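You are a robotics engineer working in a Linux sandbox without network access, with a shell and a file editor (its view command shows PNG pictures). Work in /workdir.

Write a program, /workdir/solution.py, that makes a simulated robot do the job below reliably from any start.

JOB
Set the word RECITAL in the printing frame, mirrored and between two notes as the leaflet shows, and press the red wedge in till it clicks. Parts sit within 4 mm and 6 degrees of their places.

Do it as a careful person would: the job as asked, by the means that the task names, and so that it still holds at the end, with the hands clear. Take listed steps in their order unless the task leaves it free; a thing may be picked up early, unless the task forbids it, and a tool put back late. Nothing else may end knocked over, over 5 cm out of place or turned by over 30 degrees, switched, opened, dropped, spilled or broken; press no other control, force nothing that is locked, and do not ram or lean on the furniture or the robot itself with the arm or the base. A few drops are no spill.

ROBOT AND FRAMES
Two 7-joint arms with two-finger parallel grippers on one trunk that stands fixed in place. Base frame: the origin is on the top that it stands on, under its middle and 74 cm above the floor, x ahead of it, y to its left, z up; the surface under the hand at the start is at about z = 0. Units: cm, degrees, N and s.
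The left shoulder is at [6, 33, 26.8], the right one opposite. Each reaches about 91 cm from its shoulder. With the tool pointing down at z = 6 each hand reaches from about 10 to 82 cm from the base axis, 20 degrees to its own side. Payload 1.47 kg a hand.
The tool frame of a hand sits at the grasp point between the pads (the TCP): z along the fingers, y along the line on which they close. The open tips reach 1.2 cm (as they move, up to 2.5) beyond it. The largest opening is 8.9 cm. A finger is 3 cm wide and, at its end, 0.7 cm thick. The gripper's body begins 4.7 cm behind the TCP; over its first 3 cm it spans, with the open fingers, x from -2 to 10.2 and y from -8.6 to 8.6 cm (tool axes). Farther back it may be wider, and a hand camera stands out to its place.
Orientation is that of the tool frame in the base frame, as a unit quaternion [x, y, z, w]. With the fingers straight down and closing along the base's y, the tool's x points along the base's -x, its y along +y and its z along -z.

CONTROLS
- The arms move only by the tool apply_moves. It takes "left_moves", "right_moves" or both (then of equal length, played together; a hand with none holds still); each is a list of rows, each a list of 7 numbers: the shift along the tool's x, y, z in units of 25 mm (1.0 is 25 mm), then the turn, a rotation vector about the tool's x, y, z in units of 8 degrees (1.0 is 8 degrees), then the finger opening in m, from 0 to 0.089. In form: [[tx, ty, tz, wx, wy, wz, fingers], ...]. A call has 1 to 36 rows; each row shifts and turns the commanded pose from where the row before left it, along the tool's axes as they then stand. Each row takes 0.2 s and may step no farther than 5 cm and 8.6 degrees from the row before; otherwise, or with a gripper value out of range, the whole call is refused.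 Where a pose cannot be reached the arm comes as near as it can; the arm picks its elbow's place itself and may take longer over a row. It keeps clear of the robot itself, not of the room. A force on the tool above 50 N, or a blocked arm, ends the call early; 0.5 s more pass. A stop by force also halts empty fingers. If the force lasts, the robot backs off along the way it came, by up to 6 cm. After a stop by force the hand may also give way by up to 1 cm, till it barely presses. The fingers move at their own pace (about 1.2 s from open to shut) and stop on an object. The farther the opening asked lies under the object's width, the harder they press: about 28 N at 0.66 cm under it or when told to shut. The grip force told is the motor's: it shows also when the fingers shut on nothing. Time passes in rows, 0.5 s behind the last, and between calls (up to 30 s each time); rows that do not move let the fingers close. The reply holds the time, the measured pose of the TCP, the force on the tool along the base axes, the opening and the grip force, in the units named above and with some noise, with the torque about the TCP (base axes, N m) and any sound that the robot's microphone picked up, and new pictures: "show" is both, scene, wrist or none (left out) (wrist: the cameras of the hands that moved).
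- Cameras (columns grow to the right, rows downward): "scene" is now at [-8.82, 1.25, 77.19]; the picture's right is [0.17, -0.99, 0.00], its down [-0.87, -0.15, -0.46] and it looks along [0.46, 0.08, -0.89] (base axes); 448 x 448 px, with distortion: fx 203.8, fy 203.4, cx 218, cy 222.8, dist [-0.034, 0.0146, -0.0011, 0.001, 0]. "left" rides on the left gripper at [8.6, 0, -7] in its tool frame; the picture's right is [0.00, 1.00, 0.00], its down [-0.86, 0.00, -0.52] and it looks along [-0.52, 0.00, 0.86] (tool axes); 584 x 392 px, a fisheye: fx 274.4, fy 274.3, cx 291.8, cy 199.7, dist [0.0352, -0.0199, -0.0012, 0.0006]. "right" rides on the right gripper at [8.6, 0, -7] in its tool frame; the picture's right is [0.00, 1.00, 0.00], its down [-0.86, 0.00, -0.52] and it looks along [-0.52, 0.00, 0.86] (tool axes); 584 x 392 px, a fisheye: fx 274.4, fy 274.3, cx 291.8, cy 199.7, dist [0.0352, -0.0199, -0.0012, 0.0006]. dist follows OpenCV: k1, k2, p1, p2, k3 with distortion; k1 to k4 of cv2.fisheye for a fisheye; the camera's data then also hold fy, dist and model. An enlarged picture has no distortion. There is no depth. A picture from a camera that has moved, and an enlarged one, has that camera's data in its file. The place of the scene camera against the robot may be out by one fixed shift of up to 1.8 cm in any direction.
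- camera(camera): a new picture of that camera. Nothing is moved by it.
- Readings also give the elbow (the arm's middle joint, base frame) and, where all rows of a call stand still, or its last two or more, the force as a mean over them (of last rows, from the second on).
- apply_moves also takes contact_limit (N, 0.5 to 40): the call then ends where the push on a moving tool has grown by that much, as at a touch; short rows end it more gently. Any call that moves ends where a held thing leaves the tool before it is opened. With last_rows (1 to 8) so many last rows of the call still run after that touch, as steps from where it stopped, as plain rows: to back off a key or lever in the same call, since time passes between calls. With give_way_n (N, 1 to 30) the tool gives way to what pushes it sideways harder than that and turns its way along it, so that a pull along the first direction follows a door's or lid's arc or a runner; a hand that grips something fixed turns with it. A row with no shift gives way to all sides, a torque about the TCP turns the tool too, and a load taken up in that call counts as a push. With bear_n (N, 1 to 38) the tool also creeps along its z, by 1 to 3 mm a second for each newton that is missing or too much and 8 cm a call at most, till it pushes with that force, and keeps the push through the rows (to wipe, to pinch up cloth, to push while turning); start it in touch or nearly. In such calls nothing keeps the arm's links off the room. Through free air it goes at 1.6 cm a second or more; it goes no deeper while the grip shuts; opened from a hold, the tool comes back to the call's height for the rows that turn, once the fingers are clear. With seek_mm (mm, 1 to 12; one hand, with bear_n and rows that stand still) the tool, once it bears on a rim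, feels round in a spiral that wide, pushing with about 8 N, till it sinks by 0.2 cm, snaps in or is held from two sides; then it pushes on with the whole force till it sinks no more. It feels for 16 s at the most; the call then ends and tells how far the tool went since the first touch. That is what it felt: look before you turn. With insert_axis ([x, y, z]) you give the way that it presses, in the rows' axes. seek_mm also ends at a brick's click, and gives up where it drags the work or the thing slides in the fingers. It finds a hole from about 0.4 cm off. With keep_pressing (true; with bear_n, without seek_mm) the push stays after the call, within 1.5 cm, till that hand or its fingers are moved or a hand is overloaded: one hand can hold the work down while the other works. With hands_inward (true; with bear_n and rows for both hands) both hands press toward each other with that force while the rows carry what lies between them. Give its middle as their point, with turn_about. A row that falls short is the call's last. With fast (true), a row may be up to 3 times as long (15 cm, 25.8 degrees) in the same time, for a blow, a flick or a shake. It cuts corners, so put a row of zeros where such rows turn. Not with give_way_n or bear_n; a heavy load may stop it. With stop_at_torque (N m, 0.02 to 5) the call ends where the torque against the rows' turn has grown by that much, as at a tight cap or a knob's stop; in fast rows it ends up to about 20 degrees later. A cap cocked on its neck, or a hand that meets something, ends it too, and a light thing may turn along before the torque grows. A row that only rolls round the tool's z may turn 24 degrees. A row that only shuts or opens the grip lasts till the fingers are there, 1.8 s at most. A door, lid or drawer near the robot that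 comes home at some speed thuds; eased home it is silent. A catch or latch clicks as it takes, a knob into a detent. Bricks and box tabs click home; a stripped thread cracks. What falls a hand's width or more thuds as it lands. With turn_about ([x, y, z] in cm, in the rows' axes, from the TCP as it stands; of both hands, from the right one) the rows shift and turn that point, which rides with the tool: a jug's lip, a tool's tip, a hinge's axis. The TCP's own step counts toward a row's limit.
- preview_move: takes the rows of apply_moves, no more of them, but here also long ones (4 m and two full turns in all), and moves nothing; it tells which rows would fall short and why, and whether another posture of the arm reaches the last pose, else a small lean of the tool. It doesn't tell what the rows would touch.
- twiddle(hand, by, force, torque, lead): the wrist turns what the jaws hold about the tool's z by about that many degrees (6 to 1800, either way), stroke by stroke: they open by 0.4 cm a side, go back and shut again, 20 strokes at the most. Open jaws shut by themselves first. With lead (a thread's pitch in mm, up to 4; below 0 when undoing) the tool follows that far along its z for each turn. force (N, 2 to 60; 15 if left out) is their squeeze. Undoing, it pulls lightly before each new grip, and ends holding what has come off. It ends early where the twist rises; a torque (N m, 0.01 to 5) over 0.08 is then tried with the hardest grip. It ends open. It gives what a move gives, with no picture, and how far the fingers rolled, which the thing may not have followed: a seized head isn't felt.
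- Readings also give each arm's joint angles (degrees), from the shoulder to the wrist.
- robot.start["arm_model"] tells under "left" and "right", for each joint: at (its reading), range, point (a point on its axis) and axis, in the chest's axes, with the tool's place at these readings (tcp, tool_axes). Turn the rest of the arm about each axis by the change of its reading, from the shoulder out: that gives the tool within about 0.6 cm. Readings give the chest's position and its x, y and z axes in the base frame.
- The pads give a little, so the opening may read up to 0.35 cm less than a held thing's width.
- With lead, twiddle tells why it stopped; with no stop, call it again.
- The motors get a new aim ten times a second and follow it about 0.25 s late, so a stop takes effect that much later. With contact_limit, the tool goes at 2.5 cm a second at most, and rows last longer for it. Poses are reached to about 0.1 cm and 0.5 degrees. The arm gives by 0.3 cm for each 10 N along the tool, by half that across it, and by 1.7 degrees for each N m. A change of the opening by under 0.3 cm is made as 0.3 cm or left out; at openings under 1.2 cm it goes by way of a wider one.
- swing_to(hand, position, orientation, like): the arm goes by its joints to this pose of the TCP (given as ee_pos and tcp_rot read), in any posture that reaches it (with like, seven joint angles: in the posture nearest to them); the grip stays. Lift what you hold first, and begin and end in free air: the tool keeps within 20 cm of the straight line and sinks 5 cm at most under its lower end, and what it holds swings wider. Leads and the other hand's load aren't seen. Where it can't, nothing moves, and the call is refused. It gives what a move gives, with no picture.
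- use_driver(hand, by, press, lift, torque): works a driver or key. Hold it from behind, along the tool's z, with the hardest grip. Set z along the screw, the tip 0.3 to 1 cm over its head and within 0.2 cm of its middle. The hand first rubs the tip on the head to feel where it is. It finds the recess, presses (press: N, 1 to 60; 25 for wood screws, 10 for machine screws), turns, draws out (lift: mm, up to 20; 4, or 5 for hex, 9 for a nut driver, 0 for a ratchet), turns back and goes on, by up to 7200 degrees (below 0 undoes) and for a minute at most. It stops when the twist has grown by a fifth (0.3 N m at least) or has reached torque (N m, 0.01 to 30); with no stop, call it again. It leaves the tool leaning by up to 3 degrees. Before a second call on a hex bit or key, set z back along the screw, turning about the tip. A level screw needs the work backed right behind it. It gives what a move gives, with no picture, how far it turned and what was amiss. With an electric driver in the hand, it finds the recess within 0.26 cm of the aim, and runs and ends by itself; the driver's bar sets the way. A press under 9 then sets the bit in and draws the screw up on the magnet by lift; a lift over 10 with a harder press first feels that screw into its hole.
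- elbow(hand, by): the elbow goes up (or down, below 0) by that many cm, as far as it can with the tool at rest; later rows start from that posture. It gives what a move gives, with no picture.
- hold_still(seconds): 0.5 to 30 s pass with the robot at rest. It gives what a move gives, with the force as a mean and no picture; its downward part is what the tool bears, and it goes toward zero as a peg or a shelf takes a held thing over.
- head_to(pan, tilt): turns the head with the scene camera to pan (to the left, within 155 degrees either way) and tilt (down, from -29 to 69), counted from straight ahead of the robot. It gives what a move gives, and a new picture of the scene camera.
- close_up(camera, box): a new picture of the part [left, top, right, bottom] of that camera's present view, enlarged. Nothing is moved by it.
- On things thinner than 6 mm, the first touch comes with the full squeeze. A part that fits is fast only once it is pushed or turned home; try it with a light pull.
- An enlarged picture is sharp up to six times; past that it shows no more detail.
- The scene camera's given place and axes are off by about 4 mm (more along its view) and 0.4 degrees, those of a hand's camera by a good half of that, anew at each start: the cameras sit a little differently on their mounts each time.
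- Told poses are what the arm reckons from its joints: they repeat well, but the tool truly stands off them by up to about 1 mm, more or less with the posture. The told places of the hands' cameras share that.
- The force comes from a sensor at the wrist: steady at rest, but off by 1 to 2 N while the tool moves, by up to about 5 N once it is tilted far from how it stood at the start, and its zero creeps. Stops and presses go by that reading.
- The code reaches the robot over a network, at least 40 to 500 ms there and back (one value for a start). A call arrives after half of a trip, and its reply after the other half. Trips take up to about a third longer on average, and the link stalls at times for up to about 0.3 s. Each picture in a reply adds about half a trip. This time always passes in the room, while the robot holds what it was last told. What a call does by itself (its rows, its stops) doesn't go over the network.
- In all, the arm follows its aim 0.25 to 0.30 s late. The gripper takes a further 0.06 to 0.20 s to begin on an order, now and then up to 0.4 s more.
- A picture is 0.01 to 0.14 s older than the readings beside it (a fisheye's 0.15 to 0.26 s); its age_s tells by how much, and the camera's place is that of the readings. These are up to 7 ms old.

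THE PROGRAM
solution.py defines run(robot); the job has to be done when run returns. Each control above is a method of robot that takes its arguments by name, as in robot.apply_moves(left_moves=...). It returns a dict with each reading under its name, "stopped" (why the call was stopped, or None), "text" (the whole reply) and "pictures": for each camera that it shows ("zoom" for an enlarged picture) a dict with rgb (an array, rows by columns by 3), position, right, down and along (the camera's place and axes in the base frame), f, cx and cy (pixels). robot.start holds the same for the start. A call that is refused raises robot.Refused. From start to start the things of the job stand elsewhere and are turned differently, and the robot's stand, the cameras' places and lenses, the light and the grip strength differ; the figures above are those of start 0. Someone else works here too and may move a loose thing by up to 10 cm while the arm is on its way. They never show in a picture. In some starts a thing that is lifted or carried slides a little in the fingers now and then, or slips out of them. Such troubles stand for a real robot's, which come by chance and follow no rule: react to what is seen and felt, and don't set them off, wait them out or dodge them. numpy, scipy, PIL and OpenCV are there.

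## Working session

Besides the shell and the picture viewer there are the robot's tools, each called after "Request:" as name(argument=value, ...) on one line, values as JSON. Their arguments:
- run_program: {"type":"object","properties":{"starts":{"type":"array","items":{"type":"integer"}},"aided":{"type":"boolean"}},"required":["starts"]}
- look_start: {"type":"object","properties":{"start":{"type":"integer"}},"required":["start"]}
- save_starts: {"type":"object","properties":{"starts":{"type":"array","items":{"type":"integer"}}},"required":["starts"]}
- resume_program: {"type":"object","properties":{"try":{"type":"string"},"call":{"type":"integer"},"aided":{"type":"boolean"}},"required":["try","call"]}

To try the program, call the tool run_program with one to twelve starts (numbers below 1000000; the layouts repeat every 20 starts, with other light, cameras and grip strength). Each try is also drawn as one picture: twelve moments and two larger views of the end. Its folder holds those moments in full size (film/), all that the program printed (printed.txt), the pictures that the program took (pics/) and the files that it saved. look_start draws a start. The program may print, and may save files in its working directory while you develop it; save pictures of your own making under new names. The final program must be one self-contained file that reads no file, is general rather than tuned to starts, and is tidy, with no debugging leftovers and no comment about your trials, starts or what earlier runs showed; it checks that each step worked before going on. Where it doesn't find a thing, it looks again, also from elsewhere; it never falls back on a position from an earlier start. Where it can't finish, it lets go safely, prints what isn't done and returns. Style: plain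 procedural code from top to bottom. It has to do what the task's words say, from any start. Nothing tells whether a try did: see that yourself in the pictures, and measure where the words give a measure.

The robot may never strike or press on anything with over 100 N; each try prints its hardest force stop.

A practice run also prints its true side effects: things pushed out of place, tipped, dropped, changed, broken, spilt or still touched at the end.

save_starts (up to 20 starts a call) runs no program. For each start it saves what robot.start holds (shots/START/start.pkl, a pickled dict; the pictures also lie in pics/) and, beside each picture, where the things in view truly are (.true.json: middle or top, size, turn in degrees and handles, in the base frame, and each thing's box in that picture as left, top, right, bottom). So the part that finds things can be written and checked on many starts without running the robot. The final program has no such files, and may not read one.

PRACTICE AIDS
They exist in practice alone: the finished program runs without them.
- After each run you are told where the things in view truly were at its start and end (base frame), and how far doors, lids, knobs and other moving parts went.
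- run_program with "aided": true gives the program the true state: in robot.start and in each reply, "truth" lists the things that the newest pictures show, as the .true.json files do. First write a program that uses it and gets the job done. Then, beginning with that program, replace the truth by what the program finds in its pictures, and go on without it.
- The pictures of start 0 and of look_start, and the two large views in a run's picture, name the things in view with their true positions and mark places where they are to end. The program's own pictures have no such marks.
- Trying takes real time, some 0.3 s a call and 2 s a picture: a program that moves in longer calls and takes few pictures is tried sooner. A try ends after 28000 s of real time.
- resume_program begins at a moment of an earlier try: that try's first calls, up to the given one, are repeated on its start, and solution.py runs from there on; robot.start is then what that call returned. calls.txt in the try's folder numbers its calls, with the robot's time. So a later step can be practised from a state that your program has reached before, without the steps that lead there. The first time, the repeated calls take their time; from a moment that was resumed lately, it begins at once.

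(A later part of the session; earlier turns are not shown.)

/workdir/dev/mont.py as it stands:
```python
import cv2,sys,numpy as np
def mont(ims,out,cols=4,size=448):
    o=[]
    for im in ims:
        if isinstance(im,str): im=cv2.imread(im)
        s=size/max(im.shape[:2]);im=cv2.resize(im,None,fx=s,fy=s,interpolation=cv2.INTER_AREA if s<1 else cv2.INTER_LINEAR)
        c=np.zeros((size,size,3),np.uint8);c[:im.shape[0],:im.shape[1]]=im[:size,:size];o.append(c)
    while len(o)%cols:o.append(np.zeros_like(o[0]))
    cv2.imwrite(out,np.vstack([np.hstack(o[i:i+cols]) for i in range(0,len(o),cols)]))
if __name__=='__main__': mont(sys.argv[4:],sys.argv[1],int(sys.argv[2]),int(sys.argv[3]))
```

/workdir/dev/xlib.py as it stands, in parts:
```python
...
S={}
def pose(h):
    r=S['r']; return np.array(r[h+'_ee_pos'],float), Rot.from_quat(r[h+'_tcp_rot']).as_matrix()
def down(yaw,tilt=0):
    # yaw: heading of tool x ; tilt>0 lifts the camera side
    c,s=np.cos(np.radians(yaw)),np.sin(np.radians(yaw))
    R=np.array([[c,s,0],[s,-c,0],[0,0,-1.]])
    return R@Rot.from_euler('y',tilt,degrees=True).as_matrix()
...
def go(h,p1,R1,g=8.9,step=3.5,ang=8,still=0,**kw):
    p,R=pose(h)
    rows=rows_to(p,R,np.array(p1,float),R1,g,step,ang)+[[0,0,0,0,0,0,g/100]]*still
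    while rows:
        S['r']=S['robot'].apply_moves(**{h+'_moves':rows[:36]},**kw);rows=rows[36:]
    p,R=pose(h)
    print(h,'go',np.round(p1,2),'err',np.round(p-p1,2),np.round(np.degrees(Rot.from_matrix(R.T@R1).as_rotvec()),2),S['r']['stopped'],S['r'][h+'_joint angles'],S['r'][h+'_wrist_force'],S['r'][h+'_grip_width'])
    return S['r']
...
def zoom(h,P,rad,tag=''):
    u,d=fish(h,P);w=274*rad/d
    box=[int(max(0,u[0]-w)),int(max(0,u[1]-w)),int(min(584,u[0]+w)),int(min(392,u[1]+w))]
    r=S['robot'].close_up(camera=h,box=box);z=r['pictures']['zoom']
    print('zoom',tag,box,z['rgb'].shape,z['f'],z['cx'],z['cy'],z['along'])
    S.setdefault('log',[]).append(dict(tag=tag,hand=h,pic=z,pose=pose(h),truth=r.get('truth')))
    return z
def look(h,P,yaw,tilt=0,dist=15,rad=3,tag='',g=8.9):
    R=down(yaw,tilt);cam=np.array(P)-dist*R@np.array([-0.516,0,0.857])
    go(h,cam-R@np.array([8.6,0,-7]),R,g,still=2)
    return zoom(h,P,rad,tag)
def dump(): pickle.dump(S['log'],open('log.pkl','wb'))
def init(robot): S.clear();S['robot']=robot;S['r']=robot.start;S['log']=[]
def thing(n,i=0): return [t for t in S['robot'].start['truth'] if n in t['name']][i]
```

View /workdir/v/z.png

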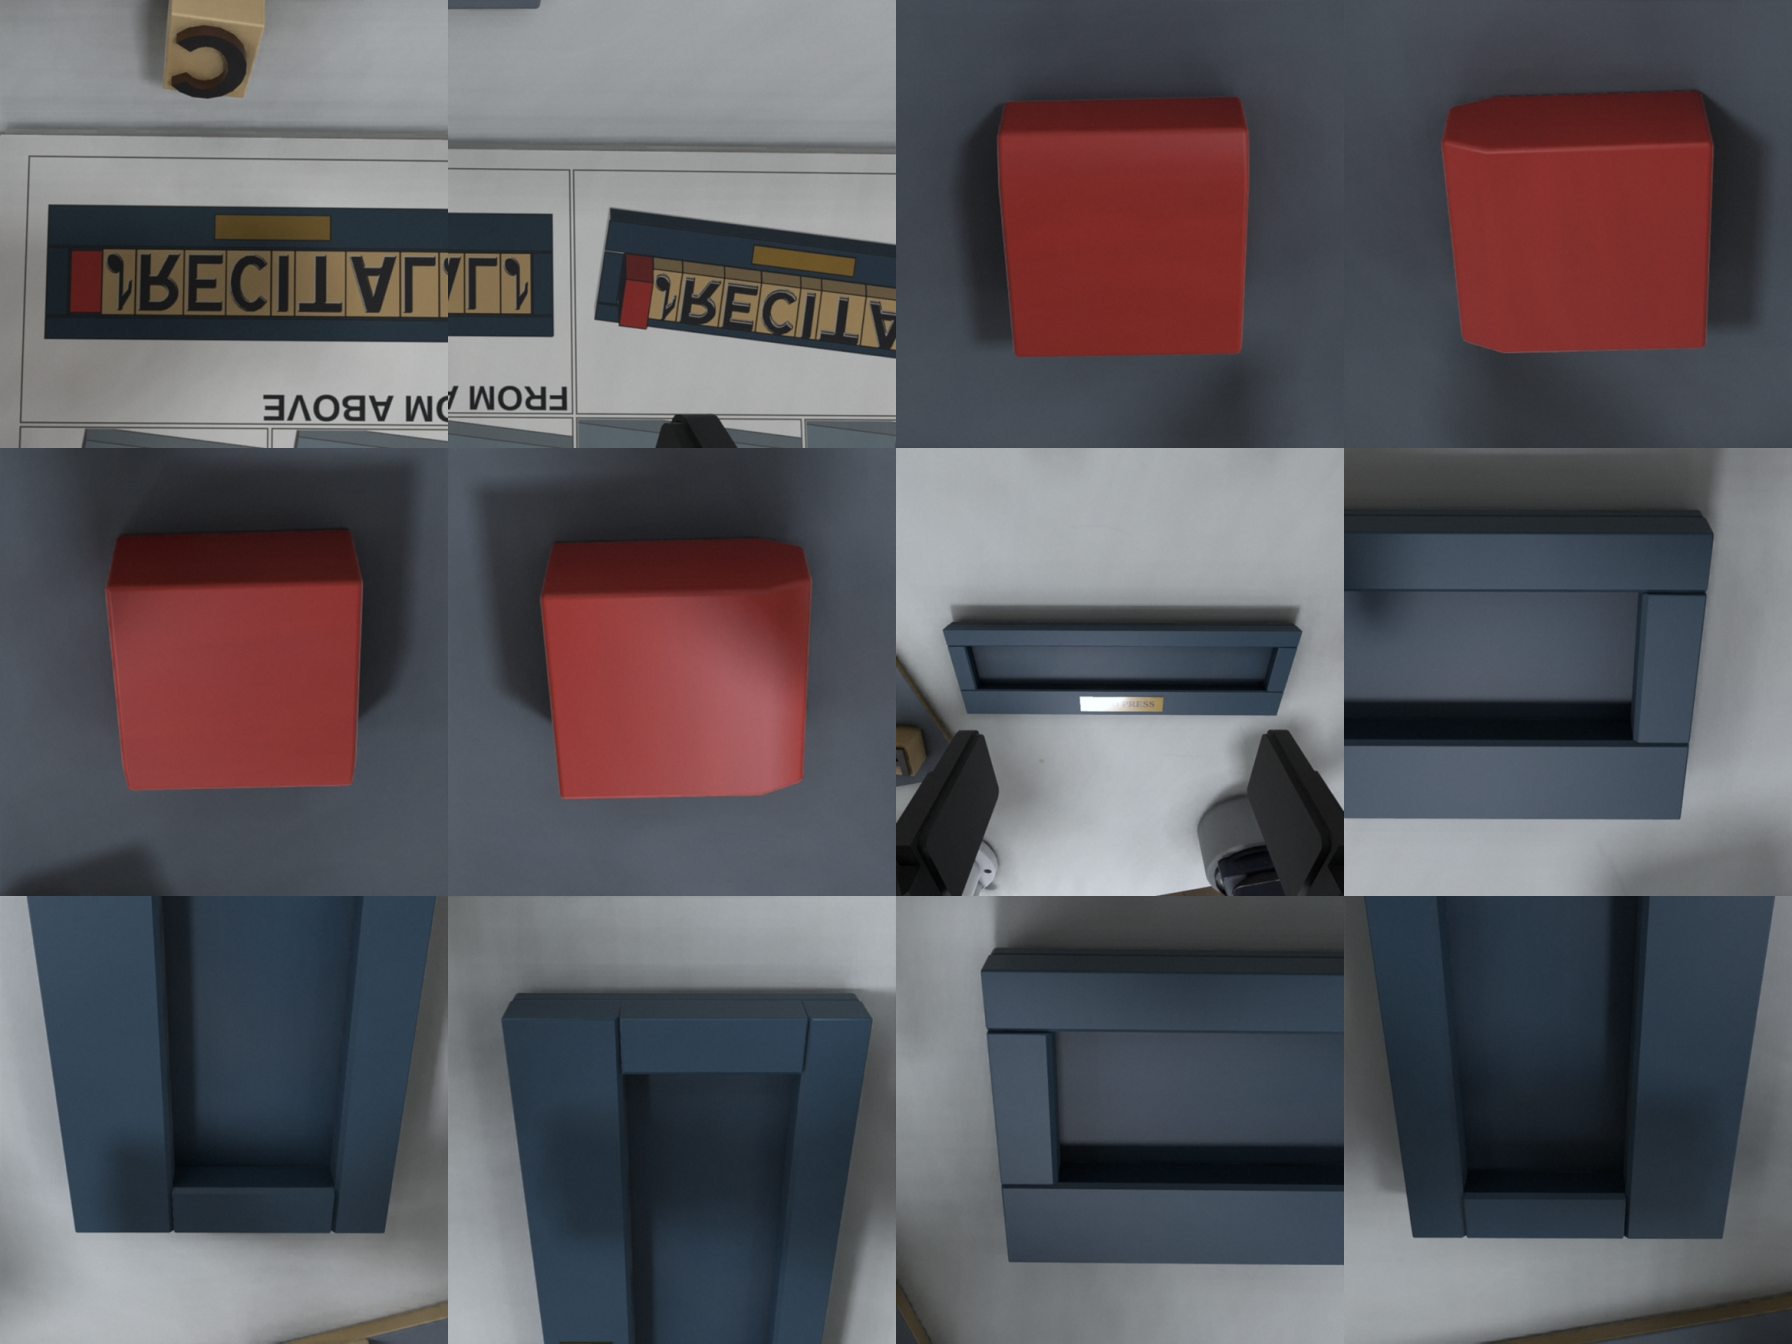

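```bash
cd /workdir; python3 dev/mont.py v/z.png 3 584 runs/004_start0/pics/037_right.png runs/004_start0/pics/038_right.png runs/004_start0/pics/037_scene.png; python3 - <<'EOF'
import pickle,numpy as np,cv2
L=pickle.load(open('/workdir/runs/004_start0/log.pkl','rb'))
def rect(pic,o,ex,ey,w,h,s):
    K=np.array([[pic['f'],0,pic['cx']],[0,pic['f'],pic['cy']],[0,0,1]]);R=np.array([pic['right'],pic['down'],pic['along']])
    o=np.array(o)-ex*w/2+ey*h/2
    H=K@R@np.column_stack([ex/s,-ey/s,o-pic['position']])
    return cv2.warpPerspective(pic['rgb'],H,(int(w*s),int(h*s)),flags=cv2.WARP_INVERSE_MAP|cv2.INTER_LINEAR)
a=np.radians(-110);ex=np.array([np.cos(a),np.sin(a),0]);ey=np.array([-np.sin(a),np.cos(a),0])
ims=[rect(l['pic'],[22.4,5.3,1.6],ex,ey,26,9,50) for l in L if 'frame' in l['tag']]
ims=[np.clip(i*2.,0,255).astype(np.uint8) for i in ims]
o=np.vstack([ims[0],np.hstack([ims[3][:,:650],ims[1][:,650:]]),np.hstack([ims[5][:,:650],ims[2][:,650:]])])
cv2.imwrite('/workdir/v/r.png',o[:,:,::-1])
EOF
```

```text
(no output)
```

View /workdir/v/z.png

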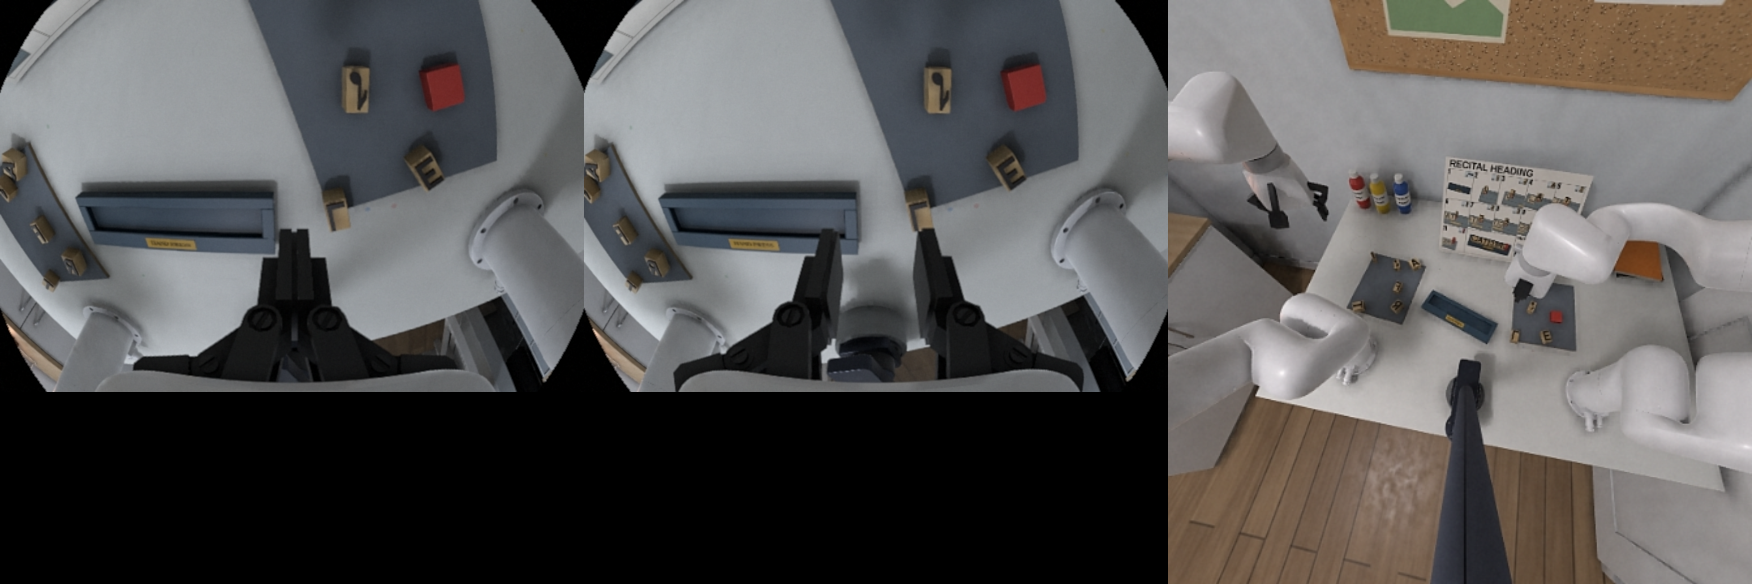

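View /workdir/v/r.png

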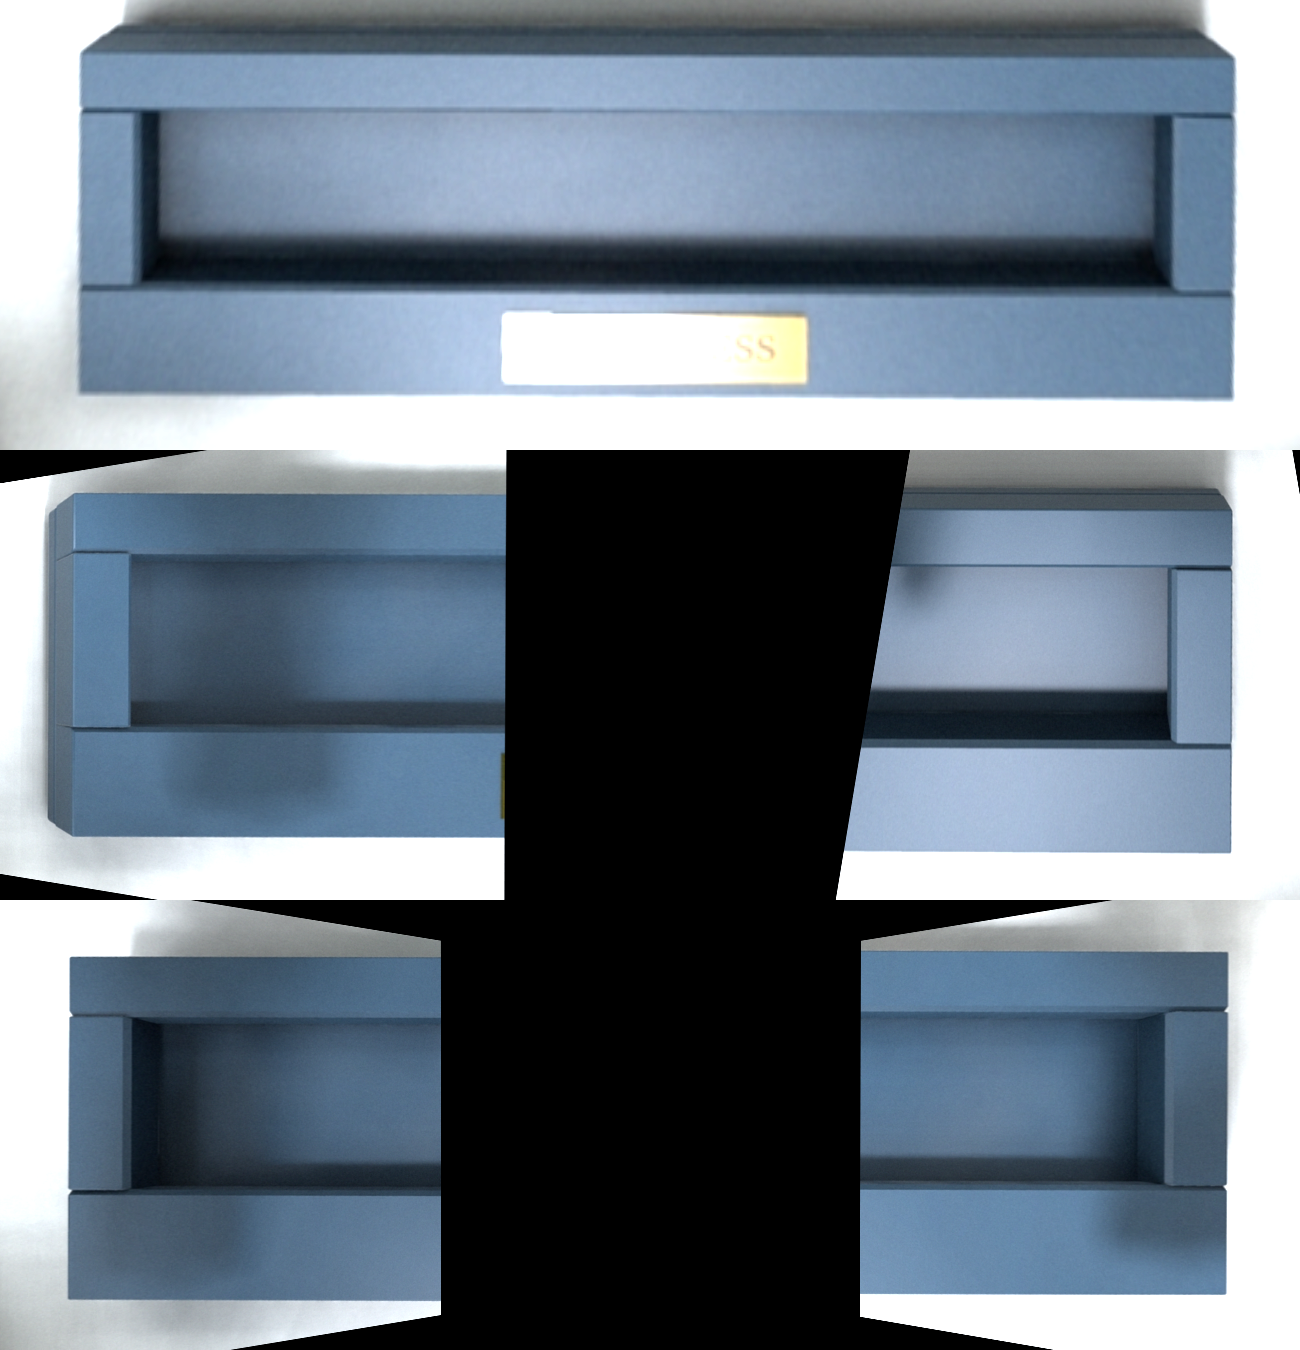

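```bash
cd /workdir; cat > dev/truth.py <<'EOF'
import json
def layout(s):
    out=[];seen=set()
    for c in ['scene','left','right']:
        for t in json.load(open(f'/workdir/shots/{s}/pics/000_{c}.true.json'))['things']:
            k=(t['name'],tuple(t.get('centre',())))
            if k in seen or 'size' not in t: continue
            seen.add(k); out.append(t)
    return out
EOF
python3 - <<'EOF'
import sys;sys.path.insert(0,'/workdir/dev')
from truth import *
import numpy as np
cs=[]
for s in range(20):
    for t in layout(s):
        if 'block' in t['name'] or 'wedge' in t['name']:
            c=t['centre'];d=min(np.hypot(c[0]-6,c[1]-33),np.hypot(c[0]-6,c[1]+33))
            if d<18.5: cs.append((s,t['name'].split()[1],c[0],c[1],t['yaw'],round(float(d),1)))
print(len(cs))
open('/workdir/dev/e2.py','w').write('CS='+repr(cs)+'''
def long_rows(h,wps,g):
    p,R=pose(h);out=[]
    for p1,R1 in wps:
        p1=np.array(p1,float);rv=Rot.from_matrix(R.T@R1).as_rotvec()
        out.append([float(v) for v in list(R.T@(p1-p)/2.5)+list(np.degrees(rv)/8)+[g/100]]);p,R=p1,R1
    return out
def run(robot):
    init(robot)
    for h,sg in (('left',1),('right',-1)):
        p,R=pose(h)
        go(h,[34,33*sg,24],down(90*-sg))
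        go(h,[34,33*sg,24],down(0))
        S['r']=robot.elbow(hand=h,by=30);print(S['r']['text'])
    for s,n,x,y,yaw,d in CS:
        o=''
        for h,sg in (('left',1),('right',-1)):
            rad=np.degrees(np.arctan2(y-33*sg,x-6))
            for yw in (yaw,yaw+180):
                rel=(yw-rad+180)%360-180;ya=rad+rel
                p,R=pose(h);tp=np.array([x,y,14.])
                wps=[(p+(tp-p)*k/4,down(ya*k/4)) for k in range(1,5)]+[([x,y,4],down(ya))]
                r=robot.preview_move(**{h+'_moves':long_rows(h,wps,5)})
                o+='\\n    %s rel %d: %s'%(h,rel,r['text'].replace('hand would fall short','').replace('the arm would meet the robot','MEET'))
        print(s,n,x,y,d,o)
    # finger tip lengths
    go('right',[42,-5,14],down(90))
    for g in (8.9,6.5,5,4,3.4,2,0):
        go('right',[42,-5,3.4],down(90),g,still=6)
        print('g',g);go('right',[42,-5,0.6],down(90),g,step=0.1,contact_limit=3)
        S['r']=robot.hold_still(seconds=0.5);print(S['r']['right_ee_pos'],S['r']['right_wrist_force'])
    go('right',[36,-15,14],down(90))
    for h,names in (('right',['letter c','letter e','letter l']),('left',['letter a','letter f','letter i','letter r','letter t','music'])):
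        if h=='left': go('right',[34,-33,24],down(0))
        for n in names:
            t=thing(n);c=np.array(t['centre']);c[2]+=1.1
            yaw=np.degrees(np.arctan2(c[1]-(33 if h=='left' else -33),c[0]-6))
            if n in('letter t','letter l'): yaw=0
            look(h,c,yaw,31,20,2.6,n+' top')
            if n not in('letter t','letter l'): look(h,c-[0,0,1.1],yaw+(50 if h=='right' else -50),0,16,3,n+' obl')
    dump()
''')
EOF
cat dev/xlib.py dev/e2.py > solution.py
```

```text
37
```

Request:
run_program(starts=[2], aided=true)

```text
start 2: the program ran to its end; ended at 119 s after 210 calls; force stops 0; side effects: none; picture: runs/005_start2/film.png
truly, at the start (base frame, cm): printing frame middle [30.8, -2.7, 0.8], turned 179.0 degrees; music note block middle [39.0, 12.2, 1.8], turned -67.0 degrees; letter l block middle [22.5, -34.1, 1.8], turned 38.0 degrees; letter a block middle [40.3, 24.8, 1.8], turned 109.0 degrees; letter t block middle [16.2, 20.5, 1.2], turned 173.0 degrees; letter i block middle [34.5, 22.3, 1.8], turned -17.0 degrees; letter c block middle [42.3, -33.8, 1.8], turned 86.0 degrees; letter e block middle [39.8, -38.1, 1.8], turned -68.0 degrees; letter r block middle [27.1, 27.2, 1.8], turned 103.0 degrees; music note block middle [36.8, -21.8, 1.8], turned 95.0 degrees; red locking wedge middle [31.9, -22.5, 1.4], turned 55.0 degrees; type setting leaflet middle [60.2, -8.2, 13.3], turned -102.0 degrees; letter f block middle [33.5, 16.5, 1.8], turned -90.0 degrees; second type board middle [33.5, -30.5, 0.3], turned -90.0 degrees; first type board middle [33.5, 20.5, 0.3], turned -90.0 degrees; blue paint bottle middle [68.0, 23.1, 7.8], turned -68.0 degrees
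truly, at the end (base frame, cm): printing frame middle [30.8, -2.7, 0.8], turned 179.0 degrees; music note block middle [39.0, 12.2, 1.8], turned -67.0 degrees; letter l block middle [22.5, -34.1, 1.8], turned 38.0 degrees; letter a block middle [40.3, 24.8, 1.8], turned 109.0 degrees; letter t block middle [16.2, 20.5, 1.2], turned 173.0 degrees; letter i block middle [34.5, 22.3, 1.8], turned -17.0 degrees; letter c block middle [42.3, -33.8, 1.8], turned 86.0 degrees; letter e block middle [39.8, -38.1, 1.8], turned -68.0 degrees; letter r block middle [27.1, 27.2, 1.8], turned 103.0 degrees; music note block middle [36.8, -21.8, 1.8], turned 95.0 degrees; red locking wedge middle [31.9, -22.5, 1.4], turned 55.0 degrees; letter f block middle [33.5, 16.5, 1.8], turned -90.0 degrees; first type board middle [33.5, 20.5, 0.3], turned -90.0 degrees; second type board middle [33.5, -30.5, 0.3], turned -90.0 degrees; type setting leaflet middle [60.2, -8.2, 13.3], turned -102.0 degrees; blue paint bottle middle [68.0, 23.1, 7.8], turned -68.0 degrees
 584, 3) 2178.6 302.5 293.3 [ 0.0012  0.001  -1.    ]
left go [40.15 25.11  8.51] err [ 0.01  0.03 -0.03] [0.47 0.11 0.01] None [89.4, -32.4, -79.0, 148.9, -44.7, 48.1, -17.3] [-0.4, -0.2, 0.1] 8.88
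zoom letter a obl [239, 147, 342, 250] (584, 584, 3) 1522.1 299.2 298.5 [-0.2377  0.4584 -0.8564]
left go [30.29 18.43 12.48] err [ 1.12  0.81 -0.58] [ 0.91  3.5  -3.45] None [49.4, -52.3, -45.9, 180.4, -63.8, 26.6, 29.2] [0.7, -0.1, 0.0] 8.88
zoom letter f top [272, 161, 346, 235] (584, 584, 3) 2126.8 155.5 305.2 [-0.042   0.0457 -0.9981]
left go [33.45 16.84  8.51] err [ 0.02 -0.02  0.01] [-0.24 -0.1  -0.11] None [92.9, -31.1, -66.7, 155.9, -41.9, 45.6, -19.5] [-0.4, 0.1, -0.5] 8.88
zoom letter f obl [241, 148, 343, 251] (584, 584, 3) 1522.1 290.7 292.9 [-0.0766  0.5082 -0.8578]
left go [30.99 23.62 12.48] err [ 0.4  -0.87 -0.31] [ 1.84  3.3  -6.49] None [63.7, -97.9, -71.3, 181.2, -89.3, 76.5, 38.3] [0.4, -0.4, 0.0] 8.88
zoom letter i top [244, 166, 317, 239] (584, 584, 3) 2163.5 382.6 269.1 [-0.0435  0.0515 -0.9977]
left go [34.39 22.62  8.51] err [ 0.03  0.02 -0.03] [-0.09  0.07 -0.2 ] None [98.9, -82.6, -76.8, 154.2, -75.1, 89.0, 3.0] [-0.2, -0.2, -0.1] 8.88
zoom letter i obl [241, 148, 344, 251] (584, 584, 3) 1522.1 287.9 292.9 [-0.1682  0.4861 -0.8576]
left go [23.49 28.19 12.48] err [ 4.66 -2.4  -1.67] [  6.45  12.17 -22.92] None [62.0, -115.6, -73.0, 181.2, -83.1, 100.1, 20.6] [0.2, -0.4, -0.1] 8.88
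zoom letter r top [255, 214, 330, 290] (584, 584, 3) 2010.7 286.2 -105.2 [-0.1408  0.1905 -0.9715]
left go [26.96 27.51  8.51] err [0.01 0.09 0.06] [0.22 0.13 0.37] None [77.1, -93.9, -70.8, 169.6, -71.6, 97.5, 2.2] [-0.2, 0.3, 0.0] 8.88
zoom letter r obl [240, 146, 343, 249] (584, 584, 3) 1522.1 293.6 304.3 [-0.2223  0.4685 -0.855 ]
left go [12.45 20.5  11.88] err [10.98  5.25 -2.41] [ 13.19  21.03 -47.56] None [71.6, -115.3, -68.0, 180.8, -73.8, 109.7, 20.8] [1.0, -0.2, 0.5] 8.88
zoom letter t top [393, 189, 467, 263] (584, 584, 3) 1612.2 -620.2 110.3 [-0.2289  0.3414 -0.9116]
left go [35.83 14.2  12.48] err [-0.12 -0.03  0.02] [-0.02  0.02 -0.44] None [96.8, -90.9, -76.9, 167.8, -102.5, 75.1, 54.8] [0.1, 0.0, 0.5] 8.88
zoom music top [255, 162, 326, 234] (584, 584, 3) 2178.6 302.5 305.5 [ 7.0e-04  2.2e-03 -1.0e+00]
left go [38.95 12.54  8.51] err [ 0.01 -0.05 -0.05] [ 0.03 -0.49  0.09] None [125.3, -81.2, -81.6, 138.0, -77.9, 88.5, 1.8] [-0.4, -0.4, 0.2] 8.88
zoom music obl [240, 150, 343, 253] (584, 584, 3) 1522.1 293.6 281.5 [-0.0699  0.5033 -0.8613]
```

```bash
cd /workdir; f=runs/005_start2/printed.txt; grep -n -E "joint angles|elbow:|went|allow" $f | head -14; sed -n '/^0 l/,/^6 c/p' $f | sed -e "s/'s body//; s/another posture of the arm reaches the last pose/OTHER/; s/no clear posture reaches the last pose from here/NONE/; s/    //" | cut -c1-210 | head -52; sed -n '/^g 8.9/,/zoom/p' $f | grep -E "^g|^\[" | paste - -
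```

```text
10:left_joint angles: [-17.0, -40.3, 13.9, 148.4, 9.5, 71.4, -9.4]
11:left_elbow: [-8.11, 27.41, 52.4]
19:right_joint angles: [87.7, -46.4, -57.8, 126.6, -38.0, 84.2, -135.3]
20:right_elbow: [9.7, -52.5, 48.99]
33:left_joint angles: [-17.0, -40.3, 13.9, 148.4, 9.5, 71.4, -9.3]
34:left_elbow: [-8.11, 27.4, 52.4]
41:right_joint angles: [21.3, -41.2, -17.4, 148.2, -11.9, 72.2, 11.6]
42:right_elbow: [-7.91, -40.1, 52.21]
g 8.9	[41.99, -5.1, 2.81] [0.0, 0.1, 0.1]
g 6.5	[41.97, -4.98, 3.6] [0.4, -0.3, 0.9]
g 5	[41.98, -5.02, 3.88] [-0.1, 0.0, 0.7]
g 4	[42.0, -5.01, 4.04] [-0.2, 0.3, 0.6]
g 3.4	[41.94, -4.96, 4.08] [0.1, -0.4, 0.4]
g 2	[41.98, -5.01, 4.13] [0.0, -0.1, 0.1]
g 0	[42.0, -4.92, 4.05] [0.2, -0.1, 0.2]
```

```bash
cd /workdir; f=runs/005_start2/printed.txt; sed -n '42,190p' $f | sed -e "s/'s body//; s/another posture of the arm reaches the last pose/OTHER/; s/no clear posture reaches the last pose from here/NONE/; s/    //; s/row [0-9, ]* (//; s/: right :/:/; s/: left :/:/; s/short by //" | cut -c1-170 | head -75; grep -A5 '^g 5' $f
```

```text
right_elbow: [-7.91, -40.1, 52.21]
right hand out of reach, approached as far as the arm can: row 1
chest position: [0.01, 0.0, 26.8]
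chest axes: [[1.0, 0.0, 0.0], [0.0, 1.0, 0.0], [0.0, 0.0, 1.0]]
head pan, tilt: [-10.1, 59.1]
0 t 19.8 36.3 14.2 
left rel -171: row 4: MEET; 1.4 cm and 13.0 degrees; NONE; it does with the tool turned by [-11.0, 28.0, 0.0] degrees about the base axes)
left rel 8: row 5: joint 2, 4 at its end (1 is at the shoulder); 5.6 cm and 0.0 degrees; OTHER)
right rel 123: row 4: the arm would meet the other arm; 18.1 cm and 51.0 degrees; NONE)
right rel -56: every row is in reach
0 r 21.9 24.4 18.1 
left rel -90: every row is in reach
left rel 89: row 5: MEET; 1.0 cm and 0.0 degrees; OTHER)
right rel 166: every row is in reach
right rel -13: every row is in reach
1 l 22.0 -33.4 16.0 
left rel -107: row 4: the arm would meet the other arm; 2.3 cm and 6.0 degrees; NONE; it does with the tool turned by [-10.0, 11.0, 0.0] degrees about the base axes)
left rel 72: every row is in reach
right rel 177: row 4: MEET; 1.2 cm and 13.0 degrees; NONE; it does with the tool turned by [1.0, 15.0, 0.0] degrees about the base axes)
right rel -2: row 5: joint 2, 4 at its end (1 is at the shoulder); 2.7 cm and 0.0 degrees; OTHER)
1 t 3.0 21.2 12.2 
left rel -67: row 3: MEET; 7.5 cm and 37.0 degrees; NONE)
left rel 112: row 3: MEET; 5.4 cm and 1.0 degrees; NONE)
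right rel 94: row 4: the arm would meet the other arm; 9.6 cm and 29.0 degrees; NONE)
right rel -85: row 4: the arm would meet the other arm; 10.3 cm and 1.0 degrees; NONE)
1 r 19.5 23.4 16.6 
left rel -38: row 5: joint 2, 4 at its end (1 is at the shoulder); 1.4 cm and 0.0 degrees; OTHER)
left rel 141: row 5: joint 4, 7 at its end (1 is at the shoulder); 5.1 cm and 0.0 degrees; OTHER)
right rel -150: every row is in reach
right rel 29: every row is in reach
1 locking 15.8 -25.4 12.4 
left rel 159: every row is in reach
left rel -20: row 5: MEET; 6.2 cm and 0.0 degrees; NONE; it does with the tool turned by [-8.0, 12.0, 0.0] degrees about the base axes)
right rel 41: row 5: joint 2, 4 at its end (1 is at the shoulder); 7.6 cm and 0.0 degrees; OTHER)
right rel -138: row 5: MEET; 10.0 cm and 0.0 degrees; NONE; it does with the tool turned by [-8.0, 12.0, 0.0] degrees about the base axes)
2 l 22.5 -34.1 16.5 
left rel 114: every row is in reach
left rel -65: every row is in reach
right rel 41: row 5: joint 2, 4 at its end (1 is at the shoulder); 1.9 cm and 0.0 degrees; OTHER)
right rel -138: row 5: joint 4, 7 at its end (1 is at the shoulder); 4.7 cm and 0.0 degrees; OTHER)
2 t 16.2 20.5 16.1 
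left rel -136: row 5: joint 2, 4 at its end (1 is at the shoulder); 2.1 cm and 0.0 degrees; OTHER)
left rel 43: row 5: joint 2, 4 at its end (1 is at the shoulder); 2.1 cm and 0.0 degrees; OTHER)
right rel 93: row 4: the arm would meet the other arm; 7.0 cm and 21.0 degrees; NONE; it does with the tool turned by [-9.0, 12.0, 0.0] degrees about the base axes)
right rel -86: row 4: the arm would meet the other arm; 2.4 cm and 0.0 degrees; NONE; it does with the tool turned by [15.0, -2.0, 0.0] degrees about the base axes)
3 t 16.3 19.6 16.9 
left rel -122: every row is in reach
left rel 57: every row is in reach
right rel 106: every row is in reach
right rel -73: row 4: the arm would meet the other arm; 0.7 cm and 0.0 degrees; OTHER)
3 c 22.8 -25.8 18.3 
left rel -5: every row is in reach
left rel 174: every row is in reach
right rel -103: every row is in reach
right rel 76: every row is in reach
3 e 21.5 -41.0 17.4 
left rel 89: row 4: the arm is stretched; 4.9 cm and 1.0 degrees; NONE; it does with the tool turned by [-29.0, -6.0, 0.0] degrees about the base axes)
left rel -90: row 4: the arm is stretched; 4.8 cm and 10.0 degrees; NONE)
right rel 38: every row is in reach
right rel -141: row 5: joint 4, 7 at its end (1 is at the shoulder); 3.9 cm and 0.0 degrees; OTHER)
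4 t 20.6 22.3 18.1 
left rel 83: row 5: MEET; 1.0 cm and 0.0 degrees; OTHER)
left rel -96: every row is in reach
right rel -28: every row is in reach
right rel 151: every row is in reach
5 note 21.0 29.9 15.3 
left rel -148: row 5: joint 2, 4 at its end (1 is at the shoulder); 3.8 cm and 0.0 degrees; OTHER)
left rel 31: row 5: joint 2, 4 at its end (1 is at the shoulder); 3.8 cm and 0.0 degrees; OTHER)
right rel 123: row 4: the arm would meet the other arm; 11.3 cm and 34.0 degrees; OTHER)
right rel -56: every row is in reach
5 t 3.1 21.7 11.7 
left rel 67: row 3: MEET; 6.3 cm and 7.0 degrees; NONE)
left rel -112: row 2: MEET; 1.5 cm and 9.0 degrees; NONE)
right rel -130: row 4: the arm would meet the other arm; 8.7 cm and 5.0 degrees; NONE)
right rel 49: row 4: the arm would meet the other arm; 14.7 cm and 33.0 degrees; NONE)
g 5
right go [42.  -5.   0.6] err [-0.13  0.    3.26] [-0.73  0.08  0.16] stopped in row 4 (right hand): the force on the tool changed by as much as was asked; the commanded pose now lies on the row's line, as far along as the tool got [49.8, 16.8, -11.7, 131.1, 6.8, 33.2, -57.3] [-0.9, 0.0, 1.6] 5.04
[41.98, -5.02, 3.88] [-0.1, 0.0, 0.7]
right go [42.  -5.   3.4] err [-0.11  0.03  0.56] [-0.65  0.   -0.16] None [49.8, 16.6, -11.6, 131.3, 6.7, 33.1, -57.0] [-6.4, -4.1, 16.2] 4.19
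g 4
right go [42.  -5.   0.6] err [-0.11  0.    3.39] [-0.41  0.24  0.  ] stopped in row 3 (right hand): the force on the tool changed by as much as was asked; the commanded pose now lies on the row's line, as far along as the tool got [49.9, 16.5, -11.7, 131.3, 6.3, 33.1, -56.6] [-1.0, -0.7, 1.4] 4.03
```

```bash
cd /workdir; python3 dev/mont.py v/z.png 6 300 runs/005_start2/pics/*zoom.png
```

```text
(no output)
```

View /workdir/v/z.png

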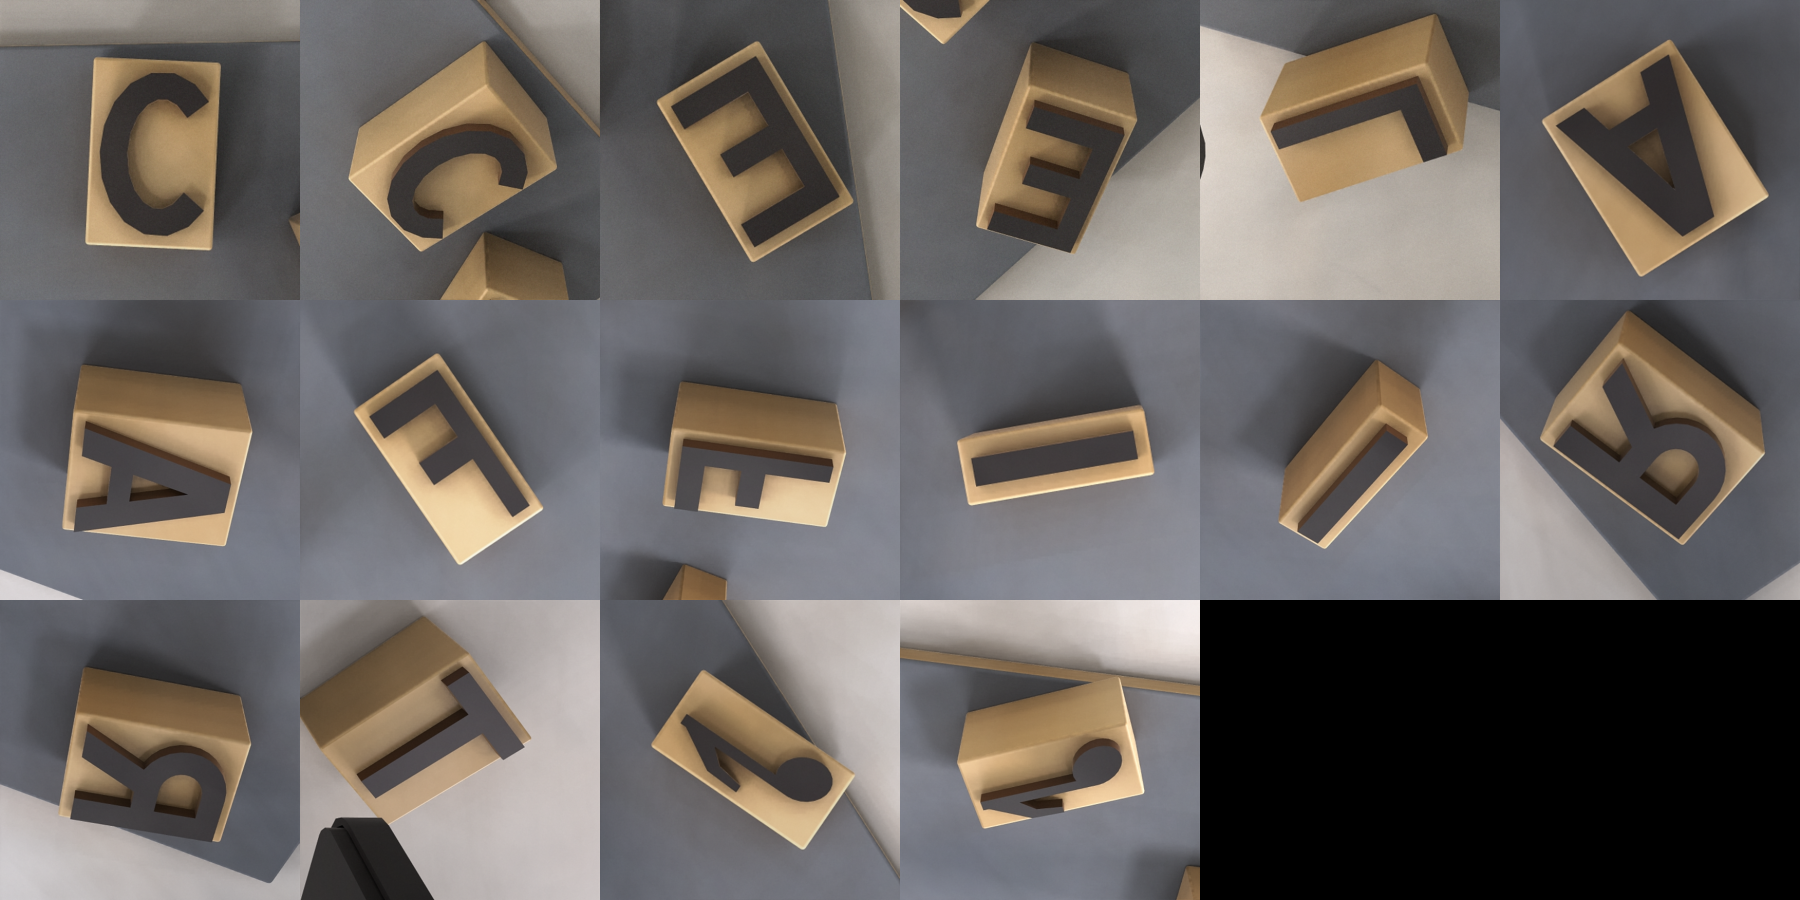

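```bash
cd /workdir; cat > dev/kin0.py <<'EOF'
SIDE={'left':1,'right':-1}
LOW=np.array([-175,-116,-175,-3,-175,-95,-175.]);HIGH=np.array([175,118,175,181,175,178,175.])
UPPER=np.array([5.25,0,29.3]);FORE=np.array([-7.75,0,34.25]);REACH=np.array([-7.6,0,24.7])
def turn(axis,deg):
    a=np.radians(np.asarray(deg,float));c,s=np.cos(a),np.sin(a)
    i,j=(axis+1)%3,(axis+2)%3
    R=np.zeros(a.shape+(3,3));R[...,axis,axis]=1;R[...,i,i]=c;R[...,j,j]=c;R[...,j,i]=s;R[...,i,j]=-s
    return R
def signs(h): return np.array([-SIDE[h],1]*3+[-SIDE[h]])
def shoulder(h): return np.array([6,33*SIDE[h],26.8])
def fk(h,q):
    q=np.asarray(q,float)*signs(h)
    R3=turn(2,q[...,0])@turn(1,q[...,1])@turn(2,q[...,2]);R4=R3@turn(1,q[...,3]);R6=R4@turn(2,q[...,4])@turn(1,q[...,5])
    e=shoulder(h)+R3@UPPER;w=e+R4@FORE
    return w+R6@REACH,R6@turn(2,q[...,6]+180),e,w
def wrap(a): return (a+180)%360-180
def ik(h,p,R,q7=np.arange(-172,172.1,2.)):
    R6=R@turn(2,180-q7);d=p-R6@REACH-shoulder(h)
    l1,l2=np.linalg.norm(UPPER),np.linalg.norm(FORE)
    with np.errstate(invalid='ignore'):
        q4=np.degrees(np.arccos(((d**2).sum(1)-l1**2-l2**2)/(2*l1*l2))+np.arctan2(UPPER[0],UPPER[2])-np.arctan2(FORE[0],FORE[2]))
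        d4=turn(1,-q4)@UPPER+FORE;d6=np.einsum('nij,ni->nj',R6,d)
        half=np.arccos(d4[:,2]/np.hypot(d6[:,0],d6[:,2]))
    out=[]
    for b in (1,-1):
        q6=np.degrees(b*half-np.arctan2(d6[:,0],d6[:,2]))
        v=np.einsum('nij,nj->ni',turn(1,q6),d6)
        q5=np.degrees(np.arctan2(0,d4[:,0])-np.arctan2(v[:,1],v[:,0]))
        R3=R6@turn(1,-q6)@turn(2,-q5)@turn(1,-q4)
        for s in (1,-1):
            q1,q2,q3=np.degrees([np.arctan2(s*R3[:,1,2],s*R3[:,0,2]),s*np.arccos(np.clip(R3[:,2,2],-1,1)),np.arctan2(s*R3[:,2,1],-s*R3[:,2,0])])
            out.append(np.column_stack([q1,q2,q3,q4,wrap(q5),wrap(q6),q7]))
    q=np.vstack(out)*signs(h)
    return q[((q>LOW+3)&(q<HIGH-3)).all(1)]
EOF
cat > dev/e3.py <<'EOF'
def sw(h,p,R,like):
    Q=ik(h,np.array(p,float),R);q=Q[np.argmin(((Q-like)**2).sum(1))]
    t0=S['r']['clock'];q0=np.array(S['r'][h+'_joint angles'])
    try:
        S['r']=S['robot'].swing_to(hand=h,position=[float(v) for v in p],orientation=[float(v) for v in Rot.from_matrix(R).as_quat()],like=[float(v) for v in q])
    except S['robot'].Refused as e:
        print('REFUSED',e);return
    r=S['r'];pp,RR=pose(h);qq=np.array(r[h+'_joint angles'])
    print('swing',p,'dt %.1f'%(r['clock']-t0),'maxdq %.0f'%abs(q-q0).max(),q.round(0),qq,'err',(pp-p).round(2),'fk',(fk(h,qq)[0]-pp).round(2),r['stopped'],[k for k in r if not k.startswith((h,'left','right'))])
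def run(robot):
    init(robot)
    sw('left',[32,33,24],down(0),[0,-40,0,148,0,70,0]);print(S['r']['text'])
    sw('right',[32,-33,24],down(0),[0,-40,0,148,0,70,0])
    # pictures of the left gripper from the right camera, and of the post
    sw('left',[36,14,16],down(0),[30,-20,0,148,0,50,30])
    go('left',[36,14,16],down(0),4.6,still=5)
    sw('right',[36,-12,14],down(-90,-20),[30,-20,0,148,0,50,120])
    S['log'].append(dict(tag='g',pic=robot.camera(camera='right')['pictures']['right'],pose=pose('left')))
    zoom('right',[39,14,21],12,'side');S['log'][-1]['pose']=pose('left')
    sw('left',[36,14,16],down(-90),[30,-20,0,148,0,50,-60])
    zoom('right',[36,14,21],12,'front');S['log'][-1]['pose']=pose('left')
    sw('left',[32,33,24],down(0),[0,-40,0,148,0,70,0])
    sw('right',[24,-18,22],down(-37,-30),[40,-20,0,160,0,20,70])
    S['log'].append(dict(tag='post',pic=robot.camera(camera='right')['pictures']['right']))
    sw('right',[36,-20,18],down(0),[20,-30,0,148,0,60,20])
    sw('right',[18.3,-39.6,11],down(52),[-28,-50,0,170,170,-40,90])
    print(robot.preview_move(right_moves=[[0,0,2.8,0,0,0,0.05]])['text'])
    go('right',[18.3,-39.6,6],down(52),4.6,show='both')
    go('right',[18.3,-39.6,12],down(52),4.6)
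    sw('right',[25,-5,11],down(100),[55,-20,0,150,0,50,-45])
    # small corrections
    for d in ([.1,0,0],[.1,.05,0],[.1,.05,-.05],[0,0,0],[0,0,0]):
        go('right',np.array([25,-5,9.])+d,down(100),4.6,still=2)
    for d in (0.3,0.6,0.9,0.6):
        go('right',np.array([25,-5,9.]),down(100+d),4.6,still=2)
    for i in range(3):
        S['r']=robot.apply_moves(right_moves=[[0,0,0,0,0,0,0.046]]*2);print(pose('right')[0],S['r']['right_tcp_rot'])
    for i in range(4):
        S['r']=robot.apply_moves(right_moves=[[0.012,0,0,0,0,0,0.046]]*1);print(pose('right')[0],S['r']['right_tcp_rot'])
    dump()
EOF
cat dev/xlib.py dev/kin0.py > /tmp/t.py; cat >> /tmp/t.py <<'EOF'
s=pickle.load(open('/workdir/shots/0/start.pkl','rb'))
for h in SIDE:
    q=s['arm_model'][h]['at'];p,R,e,w=fk(h,q);print(p,s[h+'_ee_pos'],e,R.round(3).tolist())
    Q=ik(h,p,R);print(len(Q),abs(fk(h,Q)[0]-p).max(),Q[np.argmin(((Q-q)**2).sum(1))].round(1))
EOF
python3 /tmp/t.py; cat dev/xlib.py dev/kin0.py dev/e3.py > solution.py
```

```text
[39.27240362 24.50250261 29.27840066] [39.27, 24.47, 29.29] [-0.62201341 39.71378779 55.03342862] [[-1.0, 0.0, 0.0], [0.0, 1.0, 0.0], [-0.0, 0.0, -1.0]]
240 4.973799150320701e-14 [  34.9  -27.8  -16.7  131.3   -8.    75.6 -158. ]
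[ 43.1166772  -16.92854532  27.04699147] [43.1, -16.95, 27.07] [  8.90899218 -42.26529701  54.93795543] [[-1.0, 0.001, 0.001], [0.001, 1.0, -0.0], [-0.001, -0.0, -1.0]]
185 5.3290705182007514e-14 [  82.5  -23.8  -51.   123.8  -19.2   72.7 -140. ]
```

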